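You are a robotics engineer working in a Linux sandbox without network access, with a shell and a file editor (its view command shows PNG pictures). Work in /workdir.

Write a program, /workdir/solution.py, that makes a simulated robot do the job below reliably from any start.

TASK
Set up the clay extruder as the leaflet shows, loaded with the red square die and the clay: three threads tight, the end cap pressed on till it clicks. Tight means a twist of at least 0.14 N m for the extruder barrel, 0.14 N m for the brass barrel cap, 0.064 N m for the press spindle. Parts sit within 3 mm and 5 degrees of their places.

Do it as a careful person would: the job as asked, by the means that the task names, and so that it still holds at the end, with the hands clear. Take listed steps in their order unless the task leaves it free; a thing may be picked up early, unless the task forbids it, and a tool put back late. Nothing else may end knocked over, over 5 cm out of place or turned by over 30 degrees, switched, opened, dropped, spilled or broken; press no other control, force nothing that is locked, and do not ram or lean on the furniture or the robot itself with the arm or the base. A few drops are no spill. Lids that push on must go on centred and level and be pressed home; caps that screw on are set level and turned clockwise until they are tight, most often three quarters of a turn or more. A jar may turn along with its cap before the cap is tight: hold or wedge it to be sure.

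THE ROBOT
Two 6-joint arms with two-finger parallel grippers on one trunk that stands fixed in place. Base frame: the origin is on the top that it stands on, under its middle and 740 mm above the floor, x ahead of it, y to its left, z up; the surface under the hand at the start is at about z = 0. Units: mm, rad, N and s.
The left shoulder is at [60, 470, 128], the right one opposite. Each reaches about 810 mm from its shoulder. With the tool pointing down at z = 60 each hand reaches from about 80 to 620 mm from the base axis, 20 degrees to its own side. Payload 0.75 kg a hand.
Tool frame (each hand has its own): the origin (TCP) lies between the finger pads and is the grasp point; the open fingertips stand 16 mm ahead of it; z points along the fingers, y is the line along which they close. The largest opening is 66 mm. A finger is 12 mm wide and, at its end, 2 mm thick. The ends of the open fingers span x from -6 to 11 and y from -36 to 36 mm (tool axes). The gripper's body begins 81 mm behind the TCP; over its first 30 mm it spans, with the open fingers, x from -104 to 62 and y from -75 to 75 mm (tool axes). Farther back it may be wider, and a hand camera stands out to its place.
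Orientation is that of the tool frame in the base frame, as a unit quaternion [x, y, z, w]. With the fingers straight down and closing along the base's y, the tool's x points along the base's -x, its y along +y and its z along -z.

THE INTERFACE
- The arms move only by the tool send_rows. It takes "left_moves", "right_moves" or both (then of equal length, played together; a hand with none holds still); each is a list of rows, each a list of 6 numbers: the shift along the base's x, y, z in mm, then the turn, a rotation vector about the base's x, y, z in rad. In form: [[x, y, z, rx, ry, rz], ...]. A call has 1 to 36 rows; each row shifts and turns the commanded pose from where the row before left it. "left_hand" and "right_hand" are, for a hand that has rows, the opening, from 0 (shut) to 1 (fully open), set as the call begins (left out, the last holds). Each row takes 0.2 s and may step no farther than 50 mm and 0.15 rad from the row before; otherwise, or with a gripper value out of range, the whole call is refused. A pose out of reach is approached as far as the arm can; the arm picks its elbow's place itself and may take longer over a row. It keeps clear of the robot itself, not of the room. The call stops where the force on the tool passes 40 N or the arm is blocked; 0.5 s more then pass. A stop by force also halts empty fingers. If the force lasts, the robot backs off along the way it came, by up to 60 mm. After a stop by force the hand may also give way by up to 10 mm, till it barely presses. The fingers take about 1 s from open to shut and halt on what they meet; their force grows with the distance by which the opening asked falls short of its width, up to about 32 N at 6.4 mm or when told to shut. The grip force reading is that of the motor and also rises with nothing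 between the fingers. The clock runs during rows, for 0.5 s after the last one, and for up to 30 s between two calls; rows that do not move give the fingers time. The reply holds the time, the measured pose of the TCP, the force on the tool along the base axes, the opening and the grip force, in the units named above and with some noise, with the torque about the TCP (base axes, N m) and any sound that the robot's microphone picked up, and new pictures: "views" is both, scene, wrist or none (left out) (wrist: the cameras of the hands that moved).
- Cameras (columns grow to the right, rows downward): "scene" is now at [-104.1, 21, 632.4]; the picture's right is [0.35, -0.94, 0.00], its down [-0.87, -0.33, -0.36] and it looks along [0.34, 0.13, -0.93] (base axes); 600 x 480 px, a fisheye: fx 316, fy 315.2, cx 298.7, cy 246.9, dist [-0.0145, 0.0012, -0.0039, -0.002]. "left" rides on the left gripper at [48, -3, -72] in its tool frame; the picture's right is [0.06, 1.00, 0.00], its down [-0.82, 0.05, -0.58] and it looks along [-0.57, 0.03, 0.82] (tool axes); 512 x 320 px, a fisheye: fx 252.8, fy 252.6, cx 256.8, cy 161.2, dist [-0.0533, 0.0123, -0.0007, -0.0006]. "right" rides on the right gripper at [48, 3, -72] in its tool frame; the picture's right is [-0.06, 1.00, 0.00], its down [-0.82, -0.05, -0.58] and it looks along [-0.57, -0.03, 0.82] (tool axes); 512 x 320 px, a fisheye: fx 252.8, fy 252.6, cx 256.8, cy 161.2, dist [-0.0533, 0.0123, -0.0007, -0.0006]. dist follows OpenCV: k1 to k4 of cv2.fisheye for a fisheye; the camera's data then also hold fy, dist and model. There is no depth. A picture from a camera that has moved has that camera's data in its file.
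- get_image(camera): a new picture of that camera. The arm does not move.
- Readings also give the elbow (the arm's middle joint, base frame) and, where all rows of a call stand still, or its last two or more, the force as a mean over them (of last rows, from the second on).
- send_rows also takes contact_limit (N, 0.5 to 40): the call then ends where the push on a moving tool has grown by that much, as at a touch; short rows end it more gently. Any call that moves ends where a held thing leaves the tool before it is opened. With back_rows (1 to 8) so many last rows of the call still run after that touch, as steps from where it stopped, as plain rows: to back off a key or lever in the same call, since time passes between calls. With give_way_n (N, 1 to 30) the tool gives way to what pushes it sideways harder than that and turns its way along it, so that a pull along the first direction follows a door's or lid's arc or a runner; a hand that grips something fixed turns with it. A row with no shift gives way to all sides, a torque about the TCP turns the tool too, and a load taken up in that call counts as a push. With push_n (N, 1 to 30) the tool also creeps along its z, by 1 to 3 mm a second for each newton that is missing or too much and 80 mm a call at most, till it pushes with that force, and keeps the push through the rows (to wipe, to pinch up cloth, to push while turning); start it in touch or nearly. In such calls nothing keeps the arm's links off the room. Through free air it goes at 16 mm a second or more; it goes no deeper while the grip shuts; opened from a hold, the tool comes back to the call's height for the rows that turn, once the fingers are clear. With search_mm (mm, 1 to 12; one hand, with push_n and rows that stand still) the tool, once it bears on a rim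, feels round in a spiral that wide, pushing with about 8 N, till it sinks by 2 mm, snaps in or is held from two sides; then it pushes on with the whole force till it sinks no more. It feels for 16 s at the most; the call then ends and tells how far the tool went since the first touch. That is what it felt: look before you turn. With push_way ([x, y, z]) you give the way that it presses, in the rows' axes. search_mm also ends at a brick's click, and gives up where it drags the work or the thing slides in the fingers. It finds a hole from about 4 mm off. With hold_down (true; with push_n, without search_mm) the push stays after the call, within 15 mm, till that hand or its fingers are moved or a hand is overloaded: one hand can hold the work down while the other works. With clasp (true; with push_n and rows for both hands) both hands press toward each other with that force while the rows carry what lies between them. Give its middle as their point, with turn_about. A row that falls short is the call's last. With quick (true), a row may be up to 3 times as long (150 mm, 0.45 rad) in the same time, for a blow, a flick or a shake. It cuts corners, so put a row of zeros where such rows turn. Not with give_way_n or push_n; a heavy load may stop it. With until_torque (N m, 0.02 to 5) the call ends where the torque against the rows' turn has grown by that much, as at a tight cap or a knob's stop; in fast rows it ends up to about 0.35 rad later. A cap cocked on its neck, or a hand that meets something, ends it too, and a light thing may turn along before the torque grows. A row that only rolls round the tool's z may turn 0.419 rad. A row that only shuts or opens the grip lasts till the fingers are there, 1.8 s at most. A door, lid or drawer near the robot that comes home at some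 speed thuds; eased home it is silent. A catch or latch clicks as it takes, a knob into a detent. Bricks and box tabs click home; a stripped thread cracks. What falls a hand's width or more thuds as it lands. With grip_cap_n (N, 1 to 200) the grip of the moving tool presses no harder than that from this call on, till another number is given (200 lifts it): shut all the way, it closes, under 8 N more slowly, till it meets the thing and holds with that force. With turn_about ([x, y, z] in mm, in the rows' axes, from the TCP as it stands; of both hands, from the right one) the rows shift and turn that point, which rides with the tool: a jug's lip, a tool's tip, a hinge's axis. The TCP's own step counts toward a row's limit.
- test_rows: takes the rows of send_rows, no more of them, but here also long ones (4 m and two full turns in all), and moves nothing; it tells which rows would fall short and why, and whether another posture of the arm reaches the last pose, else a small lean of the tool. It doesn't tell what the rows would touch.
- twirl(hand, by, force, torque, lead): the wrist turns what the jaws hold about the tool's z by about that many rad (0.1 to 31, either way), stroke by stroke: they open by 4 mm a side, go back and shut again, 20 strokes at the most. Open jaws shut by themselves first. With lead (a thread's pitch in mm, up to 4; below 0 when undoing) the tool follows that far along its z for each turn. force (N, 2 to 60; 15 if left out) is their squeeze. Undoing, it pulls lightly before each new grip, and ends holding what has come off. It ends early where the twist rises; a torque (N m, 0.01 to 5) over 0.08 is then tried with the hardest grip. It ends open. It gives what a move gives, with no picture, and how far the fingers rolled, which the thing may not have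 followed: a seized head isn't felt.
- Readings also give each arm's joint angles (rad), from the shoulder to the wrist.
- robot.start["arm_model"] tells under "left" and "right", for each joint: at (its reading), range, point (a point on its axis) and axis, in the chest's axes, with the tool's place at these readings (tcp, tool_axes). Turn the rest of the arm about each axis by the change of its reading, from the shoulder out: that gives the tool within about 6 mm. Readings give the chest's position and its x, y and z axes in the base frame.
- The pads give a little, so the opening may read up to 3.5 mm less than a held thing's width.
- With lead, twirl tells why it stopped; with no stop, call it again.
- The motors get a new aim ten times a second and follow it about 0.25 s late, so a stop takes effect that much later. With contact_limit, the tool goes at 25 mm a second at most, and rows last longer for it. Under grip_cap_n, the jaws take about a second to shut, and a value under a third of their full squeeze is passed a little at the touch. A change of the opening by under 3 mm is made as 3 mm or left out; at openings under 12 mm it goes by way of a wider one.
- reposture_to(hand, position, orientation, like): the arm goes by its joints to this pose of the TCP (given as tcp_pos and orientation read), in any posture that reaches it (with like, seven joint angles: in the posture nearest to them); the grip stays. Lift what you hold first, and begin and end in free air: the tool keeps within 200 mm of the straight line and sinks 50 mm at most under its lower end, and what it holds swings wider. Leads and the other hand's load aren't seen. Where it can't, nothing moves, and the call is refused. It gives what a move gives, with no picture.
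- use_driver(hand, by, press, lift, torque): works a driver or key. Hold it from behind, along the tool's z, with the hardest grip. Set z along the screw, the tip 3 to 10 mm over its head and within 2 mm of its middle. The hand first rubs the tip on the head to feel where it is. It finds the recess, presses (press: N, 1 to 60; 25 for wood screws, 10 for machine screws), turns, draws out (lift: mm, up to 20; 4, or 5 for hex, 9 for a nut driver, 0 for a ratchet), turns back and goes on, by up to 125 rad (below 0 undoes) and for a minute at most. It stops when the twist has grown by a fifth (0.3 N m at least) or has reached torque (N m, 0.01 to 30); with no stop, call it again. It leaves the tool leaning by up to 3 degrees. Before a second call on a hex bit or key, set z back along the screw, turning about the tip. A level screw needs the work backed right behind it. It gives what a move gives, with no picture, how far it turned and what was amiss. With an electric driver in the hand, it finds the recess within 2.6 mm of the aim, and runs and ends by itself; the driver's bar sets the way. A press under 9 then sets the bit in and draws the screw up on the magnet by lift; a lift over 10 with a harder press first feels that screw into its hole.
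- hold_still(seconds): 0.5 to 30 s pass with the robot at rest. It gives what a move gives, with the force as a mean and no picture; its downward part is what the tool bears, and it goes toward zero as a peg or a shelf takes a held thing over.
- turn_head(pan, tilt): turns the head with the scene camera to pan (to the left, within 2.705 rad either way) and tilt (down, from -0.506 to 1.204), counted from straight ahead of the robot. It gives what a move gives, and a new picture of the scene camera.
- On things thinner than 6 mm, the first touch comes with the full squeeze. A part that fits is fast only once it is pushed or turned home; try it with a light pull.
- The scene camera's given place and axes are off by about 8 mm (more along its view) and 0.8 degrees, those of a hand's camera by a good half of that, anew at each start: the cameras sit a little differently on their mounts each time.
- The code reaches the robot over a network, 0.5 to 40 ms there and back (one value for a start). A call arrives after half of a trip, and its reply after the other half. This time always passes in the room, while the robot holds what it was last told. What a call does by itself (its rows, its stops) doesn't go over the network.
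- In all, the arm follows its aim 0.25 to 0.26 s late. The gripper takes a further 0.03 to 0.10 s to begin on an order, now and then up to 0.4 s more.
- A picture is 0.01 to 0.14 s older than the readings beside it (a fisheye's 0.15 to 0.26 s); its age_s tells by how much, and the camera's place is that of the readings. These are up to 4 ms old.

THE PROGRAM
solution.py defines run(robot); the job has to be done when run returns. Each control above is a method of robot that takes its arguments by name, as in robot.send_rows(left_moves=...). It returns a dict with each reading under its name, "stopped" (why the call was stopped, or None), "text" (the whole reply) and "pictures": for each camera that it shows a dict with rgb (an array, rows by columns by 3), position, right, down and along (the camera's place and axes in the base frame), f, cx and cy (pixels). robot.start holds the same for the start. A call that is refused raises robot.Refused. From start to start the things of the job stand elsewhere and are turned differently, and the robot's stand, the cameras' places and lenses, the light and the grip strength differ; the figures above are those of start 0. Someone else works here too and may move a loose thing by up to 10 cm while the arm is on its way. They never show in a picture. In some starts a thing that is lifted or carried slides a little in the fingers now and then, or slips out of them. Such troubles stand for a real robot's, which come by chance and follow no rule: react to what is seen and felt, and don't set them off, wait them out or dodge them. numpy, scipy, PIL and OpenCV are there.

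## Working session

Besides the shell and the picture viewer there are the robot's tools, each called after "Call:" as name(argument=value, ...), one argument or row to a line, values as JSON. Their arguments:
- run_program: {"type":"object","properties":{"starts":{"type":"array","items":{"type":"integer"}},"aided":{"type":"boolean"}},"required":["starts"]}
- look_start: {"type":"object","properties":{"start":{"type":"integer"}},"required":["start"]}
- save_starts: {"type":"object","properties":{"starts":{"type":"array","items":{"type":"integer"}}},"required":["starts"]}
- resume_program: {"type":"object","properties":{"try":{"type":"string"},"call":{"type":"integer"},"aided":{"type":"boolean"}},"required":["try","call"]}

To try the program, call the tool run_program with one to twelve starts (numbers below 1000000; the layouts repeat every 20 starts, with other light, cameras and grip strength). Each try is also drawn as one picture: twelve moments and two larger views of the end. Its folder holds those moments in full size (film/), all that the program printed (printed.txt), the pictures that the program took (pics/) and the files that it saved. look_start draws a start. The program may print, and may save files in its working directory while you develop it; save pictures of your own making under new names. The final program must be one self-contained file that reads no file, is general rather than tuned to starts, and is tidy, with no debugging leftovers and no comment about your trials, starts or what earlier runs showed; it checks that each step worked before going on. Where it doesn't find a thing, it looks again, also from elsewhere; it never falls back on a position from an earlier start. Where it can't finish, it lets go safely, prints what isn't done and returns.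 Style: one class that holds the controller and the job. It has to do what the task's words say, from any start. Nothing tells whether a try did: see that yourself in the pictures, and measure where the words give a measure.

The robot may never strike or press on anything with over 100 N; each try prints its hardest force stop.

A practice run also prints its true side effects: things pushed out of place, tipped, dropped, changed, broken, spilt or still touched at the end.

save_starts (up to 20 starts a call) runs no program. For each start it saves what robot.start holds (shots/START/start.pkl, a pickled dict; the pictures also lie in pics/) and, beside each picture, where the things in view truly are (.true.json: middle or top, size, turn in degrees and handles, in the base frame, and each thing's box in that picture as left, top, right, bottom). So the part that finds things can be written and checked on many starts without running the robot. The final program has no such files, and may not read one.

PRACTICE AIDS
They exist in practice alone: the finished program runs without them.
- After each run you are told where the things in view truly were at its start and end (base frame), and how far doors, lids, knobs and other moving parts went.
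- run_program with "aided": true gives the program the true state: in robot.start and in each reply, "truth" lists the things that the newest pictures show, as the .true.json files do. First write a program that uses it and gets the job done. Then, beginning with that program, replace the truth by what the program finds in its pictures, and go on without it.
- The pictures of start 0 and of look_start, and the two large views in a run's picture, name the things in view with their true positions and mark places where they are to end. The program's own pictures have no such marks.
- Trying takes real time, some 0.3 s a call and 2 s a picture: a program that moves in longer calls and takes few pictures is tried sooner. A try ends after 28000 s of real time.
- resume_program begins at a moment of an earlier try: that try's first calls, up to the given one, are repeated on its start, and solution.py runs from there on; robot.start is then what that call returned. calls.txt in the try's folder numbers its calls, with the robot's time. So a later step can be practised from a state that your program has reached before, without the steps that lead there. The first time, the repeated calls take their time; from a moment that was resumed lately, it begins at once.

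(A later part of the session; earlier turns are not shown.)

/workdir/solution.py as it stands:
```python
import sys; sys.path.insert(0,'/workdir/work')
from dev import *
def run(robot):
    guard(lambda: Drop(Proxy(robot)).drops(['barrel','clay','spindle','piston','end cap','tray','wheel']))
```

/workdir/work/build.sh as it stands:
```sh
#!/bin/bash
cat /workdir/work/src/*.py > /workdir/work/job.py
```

```bash
cd /workdir/work; cat src/40_arm.py src/50_motion.py
```

```text
# ---------------------------------------------------------------- the arms

UPPER_ARM, FOREARM, HAND = 306.0, 300.0, 200.0
LINK_TO_TOOL = about(1, TURN / 4)
DOWN = about(1, np.pi)
JOINT_RANGE = np.array([[-2.9, 0.2, -2.7, -1.3, 0.35, -2.9], [2.9, 2.2, -0.36, 1.3, 2.1, 2.9]])
FULL_OPENING = 66.0
PINCH = np.array([2.5, 0.0, 10.0])
STIFFNESS = np.array([43, 265, 227, 10.4, 37, 10.4])
STILL = [0.0] * 6
WRIST_HOP = np.array([0, 0, 0, 0.007, 0.007, 0])
LOCAL_ERROR = np.array([0.7, 0.7, 0.7, 0.005, 0.005, 0.005])

# Straight edges of a finger in tool axes, y from its inner face: start, end and number of points.
FINGER_EDGES = [((7.77, 0.40, 17.21), (0.89, 0.12, 16.38), 6), ((-1.40, 0.29, 13.87), (-25.03, 6.99, -53.56), 30),
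                ((9.56, 1.18, 15.81), (16.96, 18.34, -22.02), 24), ((8.59, 4.27, -28.0), (11.18, 5.85, -42.09), 10),
                ((12.45, 6.10, -44.36), (20.41, 7.02, -52.84), 8)]
FINGER_OUTLINE = np.array([(9.25, 0.46, 17.39), (-0.59, 0.06, 16.2), (-27.74, 7.76, -61.31), (-27.74, 60, -61.31),
                           (33, 60, -45), (30, 20, -45), (19.53, 24.3, -35.16)])

# Balls (x, y, z, radius) that fill a finger and the rest of the hand.
FINGER_BALLS = np.array([(0.5, 1.3, 15.5, 1.3), (4.5, 1.3, 15.5, 1.3), (8.3, 1.3, 15.8, 1.3), (0, 3, 8, 3),
                         (8, 3, 8, 3), (-2, 5.5, -3, 5), (8, 5.5, -3, 5), (-5, 10, -18, 8), (8, 10, -18, 8),
                         (-9, 15, -37, 11), (9, 15, -37, 11), (-14, 20, -60, 15), (12, 20, -60, 15)])
HAND_BALLS = np.array([(x, y, -103, 24) for x in (-12, 12) for y in (-55, -28, 0, 28, 55)]
                      + [(52, 0, -80, 18), (-50, 0, -115, 32), (-80, 0, -120, 34), (0, 0, -150, 45), (0, 0, -200, 45)])
ROUND_HAND = [tube(105, -20, 400)]


def forward(shoulder, joints):
    """The tool's pose and the elbow's place for one posture or many."""
    turn = about(2, joints[..., 0]) @ about(1, -joints[..., 1])
    elbow = shoulder + UPPER_ARM * turn[..., 0]
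    turn = turn @ about(1, -joints[..., 2])
    wrist = elbow + FOREARM * turn[..., 0]
    turn = turn @ about(0, joints[..., 3]) @ about(1, joints[..., 4]) @ about(0, joints[..., 5])
    return pose(wrist + HAND * turn[..., 0], turn @ LINK_TO_TOOL), elbow


def inverse(shoulder, tools):
    """The postures for tool poses; out of reach, the arm is given as stretched."""
    wrist = tools[..., :3, 3] - HAND * tools[..., :3, 2] - shoulder
    bend = np.arccos(np.clip(((wrist ** 2).sum(-1) - UPPER_ARM ** 2 - FOREARM ** 2) / (2 * UPPER_ARM * FOREARM), -1, 1))
    swing = np.arctan2(wrist[..., 1], wrist[..., 0])
    rise = (np.arctan2(wrist[..., 2], norm(wrist[..., :2], axis=-1))
            + np.arctan2(FOREARM * np.sin(bend), UPPER_ARM + FOREARM * np.cos(bend)))
    rest = about(1, rise - bend) @ about(2, -swing) @ tools[..., :3, :3] @ LINK_TO_TOOL.T
    return np.stack([swing, rise, -bend, np.arctan2(rest[..., 1, 0], -rest[..., 2, 0]),
                     np.arccos(np.clip(rest[..., 0, 0], -1, 1)), np.arctan2(rest[..., 0, 1], rest[..., 0, 2])], -1)


def within_range(joints, margin=0.0):
    return ((joints > JOINT_RANGE[0] + margin) & (joints < JOINT_RANGE[1] - margin)).all(-1)


def awkwardness(joints):
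    """What a posture costs: a stretched elbow and a twisted wrist are avoided."""
    cost = (4 * np.maximum(joints[..., 2] + 0.75, 0) + 0.5 * joints[..., 3] ** 2 + 0.12 * joints[..., 5] ** 2
            + np.maximum(abs(joints[..., 5]) - 2.3, 0))
    return np.where(within_range(joints, 0.04), cost, np.inf)


def lead(joints, way):
    """By how much the command has to lead each joint, for its sag and for its friction in the way that it moves."""
    upper, fore = np.cos(joints[1]), np.cos(joints[1] + joints[2])
    sag = np.array([0, 13.5 * upper + 6.5 * fore, 9.5 * fore, 0, 0, 0])
    return (sag + way * np.array([1.8, 9.5 * upper + 7 * fore, 5.0, 2.4, 1.6, 2.0])) / 1000


def pointing(azimuth, tilt):
    """The tool's turn with the camera behind it as seen along the azimuth and the fingers tilted ahead."""
    return about(2, azimuth) @ about(1, -np.asarray(tilt)) @ DOWN


def grasp_of(step, azimuth, tilt):
    """The tool's pose in a part's axes, for one azimuth or many."""
    height = step.tips + max(7.4 * np.cos(tilt) + 6.8 * np.sin(tilt), 6.2 * np.cos(tilt) - 3.1 * np.sin(tilt))
    return pose(turn=about(2, azimuth)) @ pose((-step.behind, 0, height), pointing(0, tilt)) @ pose(-PINCH)


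def tilt_cost(tilt):
    """What a tilt of the tool costs; tilted back, its camera sees heights badly."""
    return np.maximum(2.5 * tilt, -5 * tilt)


def both_fingers(points, opening):
    one = np.array(points, float)
    one[:, 1] += opening / 2
    other = one.copy()
    other[:, 1] *= -1
    return np.vstack([one, other])


def finger_edges(opening):
    points = np.vstack([np.linspace(*edge) for edge in FINGER_EDGES])
    ways = np.vstack([np.tile(np.subtract(end, start), (count, 1)) for start, end, count in FINGER_EDGES])
    return both_fingers(points, opening), both_fingers(ways / norm(ways, axis=1)[:, None], 0)


def finger_mask(view, mount, opening):
    image = np.zeros_like(view.mask)
    rim = np.vstack(np.linspace(FINGER_OUTLINE, np.roll(FINGER_OUTLINE, -1, 0), 8, axis=1))
    for finger in np.split(both_fingers(rim, opening), 2):
        cv2.fillPoly(image, [project(view, apply(inv(mount), finger)).round().astype(np.int32)], 1)
    return grown(image, 3)


def nominal_mount(side):
    """The hand camera's pose in tool axes as drawn; side is 1 on the left and -1 on the right."""
    along = np.array([-0.573, 0.035 * side, 0.819])
    right = np.array([0.06 * side, 0.998, 0.0])
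    right -= along * (right @ along)
    turn = np.c_[right, np.cross(along, right), along]
    return pose((48, -3 * side, -71), turn / norm(turn, axis=0))


# ---------------------------------------------------------------- the controller and the job

class ExtruderJob:
    """Controller and job. A step that goes wrong raises RuntimeError and is tried afresh."""

    def __init__(self, robot):
        self.robot = robot
        self.reply = robot.start
        self.arms = [self.new_arm('left', 1), self.new_arm('right', -1)]
        self.head = Record(state=np.zeros(6), cov=np.diag([5, 5, 9, 0.01, 0.01, 0.01]) ** 2)
        self.stand = None
        self.leaflet = None
        self.places = {}
        self.first_places = {}
        self.fitted = {}
        self.wound = {}
        self.fastened = set()
        self.moved = set()
        self.upset = set()
        self.refuted = []
        self.spindle_in_block = True
        self.dropped = False
        self.informed = False

    def new_arm(self, name, side):
        """An arm's state holds its joints' offsets, its shoulder's shift and a small local error of the tool."""
        shoulder = np.add(self.reply['chest position'], self.reply['arm_model'][name]['point'][1])
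        doubt = np.r_[0.025, 0.02, 0.02, 0.05, 0.05, 0.05, 12, 12, 1, LOCAL_ERROR]
        arm = Record(name=name, side=side, shoulder=shoulder, mount=nominal_mount(side), calibrated=False,
                     state=np.zeros(15), cov=np.diag(doubt ** 2), way=np.zeros(6), bias=np.zeros(6),
                     home=pose((300, 400 * side, 240), pointing(-0.3 * side, 0)),
                     anchored=False, held=None, grip=None, lean=None, shunned=[])
        arm.seen_from = self.posture(arm)
        arm.command = self.aim(arm, arm.seen_from)
        return arm

    # -------- where the arm is

    def other(self, arm):
        return self.arms[arm is self.arms[0]]

    def posture(self, arm):
        turn = Rotation.from_quat(self.reply[arm.name + '_orientation']).as_matrix()
        return inverse(arm.shoulder, pose(self.reply[arm.name + '_tcp_pos'], turn))

    def opening(self, arm):
        return self.reply[arm.name + '_opening']

    def tool(self, arm, joints=None, state=None):
        """The tool's true pose for postures as they are read."""
        joints = self.posture(arm) if joints is None else joints
        state = arm.state if state is None else state
        return forward(arm.shoulder + state[6:9], joints + state[:6])[0] @ twist(state[9:])

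    def postures(self, arm, tools):
        """The postures, as they are read, for true poses of the tool."""
        return inverse(arm.shoulder + arm.state[6:9], tools @ inv(twist(arm.state[9:]))) - arm.state[:6]

    def balls(self, arm, joints, opening, load=None, girth=38):
        """Middles (postures by balls by 3) and radii of balls that fill the arm and the balls of its load."""
        joints = np.atleast_2d(joints)
        tools, elbows = forward(arm.shoulder + arm.state[6:9], joints + arm.state[:6])
        hand = np.vstack([both_fingers(FINGER_BALLS, opening), HAND_BALLS] + ([] if load is None else [load]))
        wrists = tools[:, :3, 3] - HAND * tools[:, :3, 2]
        links = np.hstack([np.linspace(arm.shoulder, elbows, 8, axis=1)[:, 2:], np.linspace(elbows, wrists, 8, axis=1)])
        middles = hand[:, :3] @ tools[:, :3, :3].swapaxes(1, 2) + tools[:, None, :3, 3]
        return np.hstack([middles, links]), np.r_[hand[:, 3], np.full(links.shape[1], girth)]

    # -------- what is in the way

    def stack(self):
        """The solids of the stand and of the parts on its axis."""
        return STAND + [solid for name, seat in self.fitted.items() if name != 'tray'
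                        for solid in lifted(KINDS[name].solids, seat[2, 3], yaw_of(seat))]

    def mounted(self, name):
        """Tells whether a part that is not yet fitted already sits on the extruder."""
        return name in self.places and self.places[name][2, 3] > 7 and upright(self.places[name])

    def things(self, skip=()):
        """Solids and pose of the extruder and of all that stands on the table."""
        found = [(KINDS[name].solids, where) for name, where in self.places.items() if name not in skip]
        if 'tray' in self.fitted:
            found.append((TRAY, self.stand @ self.fitted['tray']))
        if self.stand is not None and 'stand' not in skip:
            found.append((self.stack(), self.stand))
        return found

    def obstacles(self, arm, skip=()):
        """The things, the other hand as it is parked, the arms' feet, the head's post, the leaflet and the walls."""
        found = self.things(skip) + [
            (ROUND_HAND, pose(self.other(arm).home[:3, 3])),
            ([tube(100, 0, 120)], standing(*self.other(arm).shoulder[:2])),
            ([tube(104, 0, 66)], standing(*arm.shoulder[:2])),
            ([tube(40, 0, 88)], pose()), ([tube(20, 0, 560)], pose((6, 0, 90), about(1, -0.36)))]
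        if self.stand is not None:
            found += [([LEAFLET_SHEET], self.leaflet @ LEAFLET_FACE), ([box(0, 96, -210, 210, 0, 150)], self.leaflet),
                      (BEYOND_WORK_AREA, self.stand)]
        return found

    def clearance(self, arm, joints, opening, obstacles, load=None, girth=38):
        """For each posture the least gap between the arm and the obstacles or, but for its fingertips, the table."""
        middles, radii = self.balls(arm, joints, opening, load, girth)
        gaps = [distance(solids, apply(inv(where), middles)) - radii for solids, where in obstacles]
        return np.min(gaps + [np.where(radii > 9, middles[..., 2] - radii, np.inf)], axis=(0, 2))

    def load(self, arm):
        """Balls in tool axes that outline the held part."""
        if arm.held is None:
            return None
        points = outline(KINDS[arm.held].solids, UP, 16)[0]
        return np.c_[apply(arm.grip, points), np.zeros(len(points))]

    # -------- moving

    @staticmethod
    def aim(arm, joints, extra=0.0):
        """The command at which the arm comes to rest in a posture."""
        return forward(arm.shoulder, joints + lead(joints, arm.way) + arm.bias + extra)[0]

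    def send(self, arm, rows, **options):
        """Sends rows and keeps track of the commanded pose. Gives the reason of a stop."""
        rows = [[float(value) for value in row] for row in rows]
        self.reply = self.robot.send_rows(**{arm.name + '_moves': rows}, **options)
        if arm.held == 'end cap' and any(sound in str(self.reply.get('heard')) for sound in ('snap', 'click')):
            self.fastened.add(arm.held)
        for step in map(twist, rows):
            arm.command = pose(step[:3, 3] + arm.command[:3, 3], step[:3, :3] @ arm.command[:3, :3])
        stopped = self.reply['stopped'] or next((key for key in self.reply if 'out of reach' in key), None)
        if stopped:
            arm.way, arm.bias, arm.anchored = np.zeros(6), np.zeros(6), False
            arm.command = self.aim(arm, self.posture(arm))
        return stopped

    def follow(self, arm, path, ease=1, push=0.0, **options):
        """Moves through the postures. The command leads each joint by its sag and its friction.

        With push the soft joints are wound up on the way, till the tool presses down with that force.
        """
        last, before, rows = self.posture(arm), arm.command, []
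        rates = self.tool(arm)[:3, :3] @ slopes(lambda some: self.tool(arm, some), last)[:3]
        wound = -push * rates[2] / 1000 / STIFFNESS
        for joints in path:
            moving = abs(joints - last) > 0.0007
            arm.way, last = np.where(moving, np.sign(joints - last), arm.way), np.where(moving, joints, last)
            after = self.aim(arm, last, wound)
            step = row_between(before, after)
            count = ease + int(max(norm(step[:3]) / 48, norm(step[3:]) / 0.145))
            rows += [step / count] * count
            before = after
        rows.append(STILL)
        for first in range(0, len(rows), 36):
            stopped = self.send(arm, rows[first:first + 36], **options)
            if stopped:
                return stopped
        return None

    def falls_short(self, arm, path):
        """Asks the robot whether its own body or its reach would keep the arm off a path."""
        commands = [arm.command] + [self.aim(arm, joints) for joints in path]
        rows = [row_between(before, after).tolist() for before, after in zip(commands, commands[1:])]
        return any('fall short' in key for key in self.robot.test_rows(**{arm.name + '_moves': rows}))

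    def lag(self, arm):
        """How far each joint trails its command beyond what sag and friction explain."""
        joints = self.posture(arm)
        return inverse(arm.shoulder, arm.command) - joints - lead(joints, arm.way) - arm.bias

    def glide(self, arm, path, ease=1):
        """Follows a path that is meant to be free, and learns what is left of the joints' lag."""
        stopped = self.follow(arm, path, ease)
        if stopped:
            raise RuntimeError(f'the {arm.name} arm was stopped: {stopped}')
        if arm.anchored:
            arm.bias = arm.bias + self.lag(arm)
            arm.bias /= max(1, abs(arm.bias).max() / 0.06)
        else:
            arm.command = self.aim(arm, self.posture(arm))

    def relax(self, arm):
        """Takes the push off the hand where it is."""
        arm.way = np.zeros(6)
        self.follow(arm, [self.posture(arm)], ease=2)

    def line(self, arm, goal, pace):
        """The postures of a straight way to the goal in steps of so many mm."""
        start = self.tool(arm)
        way = untwist(inv(start) @ goal)
        count = 1 + int(max(norm(way[:3]) / pace, norm(way[3:]) / 0.1))
        path = self.postures(arm, np.array([start @ twist(way * (i + 1) / count) for i in range(count)]))
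        if not within_range(path, -0.1).all():
            raise RuntimeError(f'the {arm.name} arm cannot reach along its way')
        return path

    def rise(self, arm, height, pace=8):
        """Lifts the hand straight up, as far of the height as it reaches."""
        tools = pose(np.outer(np.linspace(0, height, 1 + int(np.ceil(height / pace)))[1:], UP)) @ self.tool(arm)
        path = self.postures(arm, tools)
        self.glide(arm, path[np.cumprod(within_range(path, -0.03)) > 0])

    def settle(self, arm, goal, point=PINCH, tolerance=0.8):
        """Brings a point of the tool over its place at the goal.

        The last millimetres are left to the wrist, which hops there, since its joints stick at small steps.
        """
        for _ in range(7):
            joints = self.posture(arm)
            now = self.tool(arm, joints) @ pose(point)
            miss, lean = apply(goal, point) - now[:3, 3], untwist(goal @ inv(now))[3:]
            if norm(miss[:2]) > 3 or abs(miss[2]) > 2.5 or norm(lean) > 0.025:
                step = self.postures(arm, goal) - joints
                self.glide(arm, [joints + step * (abs(step) > 0.002)], ease=3)
            elif norm(miss[:2]) > tolerance:
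                rates = now[:2, :3] @ slopes(lambda some: self.tool(arm, some) @ pose(point), joints)[:3, 3:5]
                trimmed = joints + np.r_[0, 0, 0, np.linalg.solve(rates, miss[:2]), 0]
                self.glide(arm, [trimmed + WRIST_HOP, trimmed + WRIST_HOP, trimmed])
            else:
                break

    def leg(self, arm, start, end, pace):
        """Postures from start to end, by the joints, about so many mm apart."""
        rough = self.tool(arm, np.linspace(start, end, 6))
        length = norm(np.diff(rough[:, :3, 3], axis=0), axis=1).sum()
        turn = abs(end - start)[[0, 3, 5]].sum()
        return np.linspace(start, end, 2 + int(max(length, 200 * turn) / pace))[1:]

    def travel(self, arm, goal):
        """Goes to a posture by the shortest way that keeps the hand well clear of everything, and the links clear."""
        start, load, opening = self.posture(arm), self.load(arm), self.opening(arm)
        obstacles = self.obstacles(arm) + [(TABLE, pose()), (ROUND_HAND, pose(self.tool(self.other(arm))[:3, 3]))]
        ends = self.tool(arm, np.array([start, goal]))
        end_gaps = self.clearance(arm, [start, goal], opening, obstacles, load, 22)

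        def shortfall(first, last):
            path = self.leg(arm, first, last, 20)
            apart = norm(self.tool(arm, path)[:, None, :3, 3] - ends[:, :3, 3], axis=2)
            wanted = np.minimum(30, (end_gaps - 3 + 0.25 * apart).min(1))
            return max(0, (wanted - self.clearance(arm, path, opening, obstacles, load, 22)).max())

        def detours(joints, tool):
            inward = np.r_[arm.shoulder[:2] - tool[:2, 3], 0]
            moves = lattice((0, 35, 80, 130, 190, 250), (0, 70, 140, 220, -90))[1:] @ [UP, inward / norm(inward)]
            vias = self.postures(arm, pose(moves) @ tool)
            return [(joints, 0)] + [(via, shortfall(joints, via)) for via in vias[within_range(vias)]]

        def length(way):
            return norm(np.diff(self.tool(arm, np.array(way))[:, :3, 3], axis=0), axis=1).sum()

        best, least = [start, goal], shortfall(start, goal)
        if least > 0:
            outward, homeward = detours(start, ends[0]), detours(goal, ends[1])
            options = [([start, first, last, goal], max(a, b)) for first, a in outward for last, b in homeward]
            for way, short in sorted(options, key=lambda option: length(option[0])):
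                if short < least:
                    short = max(short, shortfall(way[1], way[2]))
                    if short < least:
                        best, least = way, short
        if least > 15:
            raise RuntimeError(f'the {arm.name} arm has no free way')
        arm.bias = np.zeros(6)
        self.glide(arm, np.vstack([self.leg(arm, a, b, 28) for a, b in zip(best, best[1:])]))

    def park(self, arm):
        goal = self.postures(arm, arm.home)
        if abs(goal - self.posture(arm)).max() > 0.15:
            self.travel(arm, goal)
        if not arm.anchored:
            arm.command, arm.anchored = forward(arm.shoulder, goal)[0], True
            self.reply = self.robot.reposture_to(
                hand=arm.name, position=arm.command[:3, 3].tolist(), like=list(self.reply[arm.name + '_joint angles']),
                orientation=Rotation.from_matrix(arm.command[:3, :3]).as_quat().tolist())

    def set_fingers(self, arm, opening, **options):
        options[arm.name + '_hand'] = float(np.clip(opening / FULL_OPENING, 0, 1))
        self.send(arm, [STILL], **options)
```

```bash
cd /workdir/work; cat src/80_fitting.py; cat dev.py
```

```text
    # -------- fitting

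    def held_at(self, arm):
        """The held part's pose in the stand's axes."""
        return inv(self.stand) @ self.tool(arm) @ arm.grip

    def holding_at(self, arm, places, yaws):
        """The postures that give the held part these places and turns in the stand's axes."""
        return self.postures(arm, self.stand @ pose(places, about(2, yaws)) @ inv(arm.grip))

    def descend(self, arm, goal, first, last, rub=False):
        """Tells the soft arm to take the held part from one height to another over a pose in the stand's axes.

        What stops the part is pressed gently by that, and with rub the hand then goes round in a small circle.
        """
        places = np.outer(np.r_[first, np.linspace(first, last, 2 + int(abs(first - last) / 1.5))], UP)
        if rub:
            places = np.vstack([places, np.c_[ngon(10, 2.5), np.full(10, last)], last * UP])
        self.follow(arm, self.postures(arm, self.stand @ pose(places - goal[2, 3] * UP) @ goal @ inv(arm.grip)))
        return self.held_at(arm)[2, 3]

    def pass_rim(self, arm, goal, rim, turns):
        """Feels for the way past an edge, a little aside or turned if need be. Gives the pose that fits, or None."""
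        for trial, offset in enumerate(PECKS):
            tried = pose(offset) @ goal @ standing(yaw=turns[trial // 2 % len(turns)])
            if self.descend(arm, tried, rim + 2.5, rim - 4, trial > 0) < max(rim - 2, goal[2, 3] + 1.3):
                return tried
        return None

    def lower(self, arm, goal, rims):
        """Sets the held part down at a pose in the stand's axes, past the edges at these heights.

        Tells whether it got there. A thread may stay on its edge, since it drops in as it is turned.
        """
        rest = goal[2, 3]
        if rims:
            over = self.stand @ raised(goal, rims[0] + 2.5 - rest) @ inv(arm.grip)
            self.glide(arm, self.line(arm, over, 2))
            self.settle(arm, over, arm.grip[:3, 3])
        for rim in [rim for rim in rims if rim > rest + 1.5]:
            passed = self.pass_rim(arm, goal, rim, (0,) if rim == rims[0] else (0, 0.3, -0.3, 0))
            if passed is None and rim > rest + 4:
                return False
            goal = goal if passed is None else pose(goal[:3, 3], passed[:3, :3])
        for rub in (False, True):
            if self.descend(arm, goal, self.held_at(arm)[2, 3], rest - 4, rub) < rest + 3:
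                break
        if rims and rims[0] < rest + 10:
            self.check_grip(arm)
        return self.is_down(arm, goal)

    def is_down(self, arm, goal):
        """Tells whether the held part is at a pose in the stand's axes, so that it may be let go."""
        at, play = self.held_at(arm), 2 if arm.held == 'spindle' else 8
        return norm((at - goal)[:2, 3]) < play and at[2, 3] < goal[2, 3] + 3.3 and at[:3, 2] @ goal[:3, 2] > np.cos(0.15)

    def slide(self, arm, yaw):
        """Slides the held tray into the stand's tunnel as far as the back wall. Tells whether it got there."""
        start, seat = self.held_at(arm)[0, 3], resting('tray')[:3, 3]
        if start < seat[0] - 30:
            front = (inv(self.held_at(arm)) @ pose(self.held_at(arm)[:3, 3] + (65, 0, 0)))[:3, 3]
            mouth = self.stand @ standing(seat[0] - 64, 0, seat[2] + 4, yaw) @ inv(arm.grip)
            self.glide(arm, self.line(arm, mouth, 4))
            self.settle(arm, mouth, apply(arm.grip, front))
            start = self.held_at(arm)[0, 3]
        for end in (max(start, seat[0] - 46), seat[0] + 2.5):
            places = np.linspace((start, 0, seat[2] + 4), (end, 0, seat[2] + 3), 2 + int((end - start) / 3))
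            self.follow(arm, self.holding_at(arm, places, yaw))
            start = self.held_at(arm)[0, 3]
            if start < end - 7:
                return False
        self.follow(arm, self.holding_at(arm, np.linspace(places[-1], seat + (2, 0, -3), 4), yaw))
        return True

    def strokes(self, arm, name, tool, yaws):
        """How far clockwise a hand can follow a part from each turn; tool is its pose at the turn 0."""
        turns = np.linspace(TURN, 0, 72, endpoint=False)
        joints = self.postures(arm, self.stand @ pose(turn=about(2, turns)) @ tool)
        fine = within_range(joints, 0.1)
        fine[fine] = self.clearance(arm, joints[fine], STEPS[name].width + 14, self.obstacles(arm, ('stand',))) > 10
        firsts = np.round(-np.asarray(yaws) / TURN * 72).astype(int)
        return np.maximum(np.cumprod(fine[(firsts[:, None] + np.arange(72)) % 72], 1).sum(1) - 1, 0) * TURN / 72

    def regrip(self, arm, height):
        """Opens the fingers, swings back round the part and grips it anew. Gives its turn and the next stroke."""
        name, step = arm.held, STEPS[arm.held]
        self.relax(arm)
        self.set_fingers(arm, step.width + 14)
        yaws, holds = self.seat_yaws(name), [grasp_of(step, 0, tilt) for tilt in TILTS]
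        strokes = np.array([self.strokes(arm, name, raised(hold, height), yaws) for hold in holds])
        best = np.argmax(strokes.max(1) - 0.7 * tilt_cost(np.array(TILTS)))
        yaw, stroke, arm.grip = yaws[strokes[best].argmax()], strokes[best].max(), inv(holds[best])
        back = self.holding_at(arm, height * UP, yaw - np.linspace(stroke, 0, 2 + int(stroke / 0.17)))
        back = back[abs(back - self.posture(arm)).sum(1).argmin():]
        self.glide(arm, np.vstack([self.line(arm, self.tool(arm, back[0]), 6), back]))
        self.settle(arm, self.tool(arm, back[-1]), tolerance=1.2)
        self.close_on(arm, name, step.width)
        return yaw, stroke

    def screw(self, arm, yaw):
        """Turns the held part clockwise, stroke by stroke, until it is tight.

        Where the thread's end is due or a twist has been felt, it goes in small steps, till the twist has
        grown well beyond what is needed.
        """
        name, step, small = arm.held, STEPS[arm.held], 0.08
        length = (step.rest - step.seat) / step.pitch * TURN
        stroke = self.strokes(arm, name, resting(name) @ inv(arm.grip), [yaw])[0]
        turned, wary_till, felt = self.wound.get(name, 0.0), 0.0, [FREE_TWIST] * 3

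        def height(angle):
            return step.rest - step.pitch * np.minimum(angle, length) / TURN

        while turned < length + 1.5 * TURN:
            self.wound[name] = min(turned, length - 1.2)
            if stroke < small / 2:
                yaw, stroke = self.regrip(arm, height(turned))
            wary = turned < wary_till or turned > length - 1.2
            reach = min(stroke, small if wary else min(length - turned - 1.1, 1.5))
            turns = np.linspace(0, reach, 2 + int(reach / 0.085))[1:]
            path = self.holding_at(arm, np.outer(height(turned + turns) - 4 * (turned < 1), UP), yaw - turns)
            if self.follow(arm, path, **({} if wary else {'until_torque': 0.2})):
                turned += max(wrap(yaw - yaw_of(self.held_at(arm))), small)
                stroke, wary_till = 0.0, turned + 0.6
                continue
            yaw, stroke, turned = yaw - reach, stroke - reach, turned + reach
            felt.append(self.reply[arm.name + '_wrist_torque'][2])
            excess = np.array(felt[-5:]) - np.percentile(felt, 40) - step.twist_needed
            self.trace(arm, name, turned, felt, excess)
            if wary and (excess[-1] > 0.17 or (excess > 0.06).sum() >= 3):
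                return
        raise RuntimeError(f'the {name} does not get tight')

    def press(self, arm):
        """Presses the held end cap down, harder and harder, till its click is heard."""
        posture = self.posture(arm)
        for force in (10, 14, 18, 23, 28):
            self.follow(arm, [posture], ease=4, push=force)
            if arm.held in self.fastened:
                return
        raise RuntimeError('the end cap does not click')

    def inspect(self, arm, name):
        """Looks at how a part sits on the extruder, from elsewhere too if need be, and notes it as fitted if it is."""
        points = outline(KINDS[name].solids, UP, 6)[0]
        points = apply(self.places[name], points[points[:, 2] > KINDS[name].height - 2.5])
        looks = (self.look_round(some, points, (130, 170, 220, 280), 3) for some in (arm, self.other(arm)))
        for view in chain.from_iterable(looks):
            self.sight_stand(view)
            if self.measure(view, name, on_extruder(name)):
                break
        else:
            self.forget(name)
            raise RuntimeError(f'the {name} is not seen on the extruder')
        seen = inv(self.stand) @ self.places[name]
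        yaw = self.nearest_yaw(name, yaw_of(seen))
        seat = standing(*resting(name)[:2, 3], STEPS[name].seat, yaw)
        off = untwist(inv(seat) @ seen)
        self.trace2(arm, name, off)
        askew = name in ('tray', 'die') and (abs(off) > (1.8, 1.8, 3.2, 0.06, 0.06, 0.05)).any()
        if not askew and (name in self.fastened or name not in FASTENED):
            self.fitted[name] = seen if name == 'tray' else seat @ standing(yaw=off[5])
            del self.places[name]

    def install(self, arm, yaw):
        """Fits the held part, which is at its entry or already on the extruder, lets go and looks at it."""
        name, step = arm.held, STEPS[arm.held]
        if name not in self.wound:
            if not (self.slide(arm, yaw) if name == 'tray' else self.lower(arm, resting(name, yaw), step.rims)):
                raise RuntimeError(f'the {name} does not go in')
        if step.pitch:
            self.screw(arm, yaw)
            self.fastened.add(name)
        if name == 'end cap':
            self.press(arm)
        self.let_go(arm, standing(*resting(name)[:2, 3], step.seat, yaw_of(self.held_at(arm))))
        self.inspect(arm, name)

import sys,os,pickle,time,traceback,json
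sys.path.insert(0,'/workdir/work')
import numpy as np, cv2
import job
from job import *
np.set_printoptions(precision=1,suppress=True,linewidth=220)
TN={'tray':'catch tray','block':'spindle block','cap':'brass barrel cap','wheel':'hand wheel','barrel':'extruder barrel','clay':'terracotta clay roll','die':'square die','spindle':'press spindle'}
LOG=open('log.txt','a')
def log(*a):
    print(f'[{P.n}]',*a,file=LOG,flush=True)
class P:
    n=0
class Proxy:
    def __init__(s,r): s.r=r; s.start=r.start; s.Refused=r.Refused; s.truth={}; s.pic=None
    def __getattr__(s,k):
        f=getattr(s.r,k)
        def g(**kw):
            rep=f(**kw); P.n+=1
            for t in rep.get('truth') or []: s.truth[t['name']]=t
            for c in (rep.get('pictures') or {}).values(): s.pic=c
            if rep.get('stopped'): log('STOP',k,rep['stopped'])
            for line in rep['text'].split('\n'):
                if 'sound' in line.lower() or 'hear' in line.lower(): log('SOUND',line,rep.get('heard'))
            return rep
        return g
def overlay(view,items,name,scale=2):
    im=cv2.resize((255*(view.rgb[:,:,::-1]/255.)**.75).astype(np.uint8),None,fx=scale,fy=scale,interpolation=cv2.INTER_CUBIC)
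    for frame,solids in items:
        try: px=edges_of(view,frame,solids,1.2)[1]
        except Exception: continue
        for u,v in (px+.5)*scale:
            if 0<=u<im.shape[1] and 0<=v<im.shape[0]: im[int(v),int(u)]=(255,0,255)
    cv2.imwrite(name,im,[cv2.IMWRITE_JPEG_QUALITY,92,cv2.IMWRITE_JPEG_SAMPLING_FACTOR,cv2.IMWRITE_JPEG_SAMPLING_FACTOR_444])
_mv=job.make_view
def mv(p):
    v=_mv(p); v.rgb=p['rgb']; v.n=P.n; v.k=0; return v
job.make_view=mv
_fit=job.fit
SAVE=[True]; DUMP=[True]
def fit2(view,solids,place,mean,cov,reaches,blockers=()):
    r=_fit(view,solids,place,mean,cov,reaches,blockers)
    if view.rgb.shape[1]==512:
        view.k+=1; who=sys._getframe(1).f_code.co_name
        if who=='register': who=sys._getframe(2).f_code.co_name
        if who=='recognise' and r.found<.5: return r
        d=untwist(inv(place(mean))@place(r.state))
        log(f' fit {view.n}_{view.k} {who} found {r.found:.2f} merit {r.merit:.2f} moved',d[:3],np.degrees(d[3:]))
        if DUMP[0]:
            nm=[k for k,t in KINDS.items() if t.solids is solids]; nm=nm[0] if nm else who
            cam=view.camera(view.eye.state) if hasattr(view,'eye') else None
            pickle.dump(dict(name=nm,who=who,rgb=view.rgb,mask=np.packbits(view.mask),focal=view.focal,middle=view.middle,bend=view.bend,frame=place(r.state),prior=place(mean),found=r.found,cam=cam,blockers=blockers,solids=solids),open(f'f{view.n:04d}_{view.k}.pkl','wb'))
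        if SAVE[0]: overlay(view,[(place(r.state),solids)],f'o{view.n:04d}_{view.k}.jpg')
    return r
job.fit=fit2
class Dev(ExtruderJob):
    def tr(s,name):
        t=s.robot.truth.get(TN.get(name,name)); return t and (t['centre'],t['yaw'],t['tilt'],t['foot_top_z'])
    def ft(s,arm):
        r=s.reply; n=arm.name
        return f"F{np.array(r.get(n+'_mean force',r[n+'_ft_force']))} T{np.round(r[n+'_wrist_torque'],2).tolist()} open {r[n+'_opening']} grip {r[n+'_finger_force']}"
    def follow(s,arm,path,*a,**k):
        q0=s.posture(arm); out=super().follow(arm,path,*a,**k)
        if len(path):
            q=s.posture(arm); e=s.tool(arm)[:3,3]-s.tool(arm,path[-1])[:3,3]
            f=sys._getframe(1); f=f.f_back if f.f_code.co_name=='glide' else f
            log('  go',arm.name[0],f.f_code.co_name,len(path),'at',s.tool(arm)[:3,3],'err',e,'dq',(1000*(q-path[-1])).round().astype(int))
        return out
    def mark(s,label):
        d={k:v for k,v in s.__dict__.items() if k not in('robot','reply')}
        pickle.dump((P.n,d),open(f'ck_{label}.pkl','wb')); log('CHECKPOINT',label)
    def restore(s,folder,label):
        P.n,d=pickle.load(open(f'/workdir/runs/{folder}/ck_{label}.pkl','rb')); s.__dict__.update(d)
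    def foot(s,arm): return s.held_at(arm)[:3,3]
    def trace(s,arm,name,turned,felt,excess):
        log('  tw',name,round(turned/TURN,3),felt[-1],round(excess[-1],2),s.foot(arm),s.opening(arm))
    def trace2(s,arm,name,off):
        log('INSPECT',name,off[:3],np.degrees(off[3:]),'truth',s.tr(name),'stand',s.stand[:2,3])
    def setback(s,e):
        log('SETBACK',e,'<',' '.join(f.name for f in traceback.extract_tb(e.__traceback__)[1:]))
    def advance(s,name):
        s.mark(f'{P.n}'); log('ADVANCE',name,'t',s.reply['t']); super().advance(name)
    def take(s,name,to_fit):
        arm=super().take(name,to_fit); T=s.tool(arm)
        log('TOOK',name,arm.name,'fit' if to_fit else 'aside','at',(T@arm.grip)[:3,3],'tilt %.2f'%np.arccos(-T[2,2]),s.ft(arm),s.tr(name)); return arm
    def check_grip(s,arm):
        g=arm.grip; v=super().check_grip(arm); d=untwist(inv(g)@arm.grip)
        if norm(d[:3])>1.5 or norm(d[3:])>.04: log('SLID',arm.held,d[:3],np.degrees(d[3:]),s.tr(arm.held))
        t=s.tr(arm.held); W=s.tool(arm)@arm.grip
        if t: log(' GRIP',arm.held,'est-true',apply(W,(0,0,KINDS[arm.held].height/2))-t[0],'lean %.1f true %s'%(np.degrees(np.arccos(W[2,2])),t[2]),'at',s.foot(arm))
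        return v
    def lower(s,arm,goal,rims):
        n=P.n; ok=super().lower(arm,goal,rims); at=s.held_at(arm)
        log('LOWER',arm.held,ok,P.n-n,s.foot(arm),'lean %.0f'%np.degrees(np.arccos(at[2,2])),s.ft(arm),s.tr(arm.held)); return ok
    def screw(s,arm,yaw):
        super().screw(arm,yaw); log('TIGHT',arm.held,s.ft(arm))
    def survey(s):
        super().survey(); log('SURVEY missing',s.missing())
        for n in s.upset:
            w=s.places.get(n); log('UPSET',n,None if w is None else (apply(w,KINDS[n].height/2*UP),round(np.degrees(tip_of(w))),round(np.degrees(yaw_of(w)))),'truth',s.tr(n))
    def identify(s,name):
        super().identify(name)
        if name in s.upset:
            w=s.places[name]; log('EXAM',name,apply(w,KINDS[name].height/2*UP),round(np.degrees(tip_of(w))),round(np.degrees(yaw_of(w))),'truth',s.tr(name))
    def txt(s): return ' | '.join(l for l in s.reply['text'].split('\n') if not any(l.startswith(k) for k in ('left_','right_','t:','chest','head','truth')))[:500]
def guard(f):
    try: f()
    except Exception:
        log(traceback.format_exc()); print('EXC',traceback.format_exc()[-400:])
class Drop(Dev):
    """dev test: lets parts fall on their way, then runs the normal recovery till they stand again"""
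    armed=None
    def glide(s,arm,path,ease=1):
        if s.armed and arm.held==s.armed and sys._getframe(1).f_code.co_name=='travel':
            s.armed=None; k=max(1,int(len(path)*s.rng.uniform(.15,.6)))
            s.follow(arm,path[:k]); log('DROP',arm.held,'at',(s.tool(arm)@arm.grip)[:3,3])
            s.follow(arm,path[k:k+3],**{arm.name+'_hand':1.0}); s.reply=s.robot.hold_still(seconds=2); s.set_fingers(arm,0)
            raise RuntimeError('dropped on purpose')
        return super().glide(arm,path,ease)
    def recover(s,name,drop=True):
        dropped=not drop
        for attempt in range(8):
            try:
                if not s.informed:
                    s.take_stock(keep=attempt%3!=2 and name in [a.held for a in s.arms]); s.informed=True
                if name in s.fitted: return
                if dropped and name in s.places and upright(s.places[name]) and not any(a.held for a in s.arms):
                    if name=='spindle' or s.mounted(name): s.examine2(name); return
                    if s.examine2(name): return
                if not dropped: s.armed=name; dropped=True
                s.advance(name)
            except (RuntimeError,s.robot.Refused) as e:
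                s.setback(e); s.informed=False
    def examine2(s,name):
        if name in FALLS and name in s.loose():
            s.identify(name); return upright(s.places[name])
        plan=s.choose(name,s.arms,False); s.set_fingers(plan.arm,66)
        s.hover(plan.arm,s.places[name]@plan.grasp,plan.over+55,plan.over); s.examine(plan.arm,name,8)
        return upright(s.places[name])
    def drops(s,names):
        s.rng=np.random.default_rng(int(abs(s.reply['left_tcp_pos'][0]*1000)))
        for name in s.rng.permutation(names).tolist():
            s.recover(name); s.armed=None; log('RESULT',name,s.tr(name)); 
        s.persist(s.tidy)
        for arm in s.arms:
            s.persist(lambda: s.free_hand(arm,keep=False)); s.persist(lambda: s.park(arm))
```

```bash
cd /workdir/work; cp -r src src_old6; cat ed.py; cat devsol.sh final.sh sb sd; cd ../runs; for d in 030* 031* 032*; do grep -l "not seen in the fingers\|left the tool\|slipped" $d/log.txt $d/*/log.txt 2>/dev/null; done | head -40
```

```text
import glob
def rep(old,new,count=1):
    hits=[(f,open(f).read()) for f in sorted(glob.glob('/workdir/work/src/*.py'))]
    hits=[(f,s) for f,s in hits if old in s]
    assert sum(s.count(old) for f,s in hits)==count,(old,[(f,s.count(old)) for f,s in hits])
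    for f,s in hits: open(f,'w').write(s.replace(old,new))
#!/bin/bash
cd /workdir/work; ./build.sh; cat > /workdir/solution.py <<'E'
import sys; sys.path.insert(0,'/workdir/work')
from dev import *
def run(robot):
    guard(Dev(Proxy(robot)).run)
E
#!/bin/bash
# writes the self-contained program
cd /workdir/work; ./build.sh; grep -v 'self\.trace2\?(' job.py > /workdir/solution.py; awk 'length>120{print FILENAME": "FNR" too long"}' /workdir/solution.py
#!/bin/bash
# sb run : setbacks per start
for d in /workdir/runs/$1_start*; do echo == ${d##*start}; grep -E "SETBACK|Trace" $d/log.txt | sed -E 's/; the commanded pose[^<]*/ /; s/advance advance/adv/; s/take take/take/; s/ +/ /g; s/SETBACK //; s/the (left|right) arm was stopped: stopped in row [0-9]+ //' | cut -c1-140 | awk '{k=$0; sub(/^\[[0-9]+\] /,"",k); if(k!=p) print; else n++; p=k} END{if(n) print "(+"n" repeats)"}' | head -${N:-6}; done
#!/bin/bash
# sd run start... : compact drop-test log
r=$1; shift
for s in "$@"; do echo == $s; grep -E "SETBACK|DROP|UPSET|EXAM|RESULT|Trace|Error" /workdir/runs/${r}_start$s/log.txt | sed -E 's/array//g; s/; the commanded pose[^<]*/ /; s/([0-9])\.[0-9]*/\1/g; s/, \[[-0-9, ]+\]\)/)/; s/[][(),]/ /g; s/ +/ /g; s/ <.*//; s/SETBACK //; s/the (left|right) arm was stopped: stopped in row [0-9]+ //' | awk '$2=="DROP"{cur=$3} /on purpose/{next} $2=="UPSET"&&$3!=cur{next} {k=$0; sub(/^ *[0-9]+ /,"",k); if(!(k in seen)) print; seen[k]=1}' | cut -c1-100; done
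030_start103/log.txt
030_start108/log.txt
030_start110/log.txt
030_start117/log.txt
031_start103/log.txt
031_start110/log.txt
032_start120/log.txt
032_start122/log.txt
032_start127/log.txt
032_start130/log.txt
032_start131/log.txt
```

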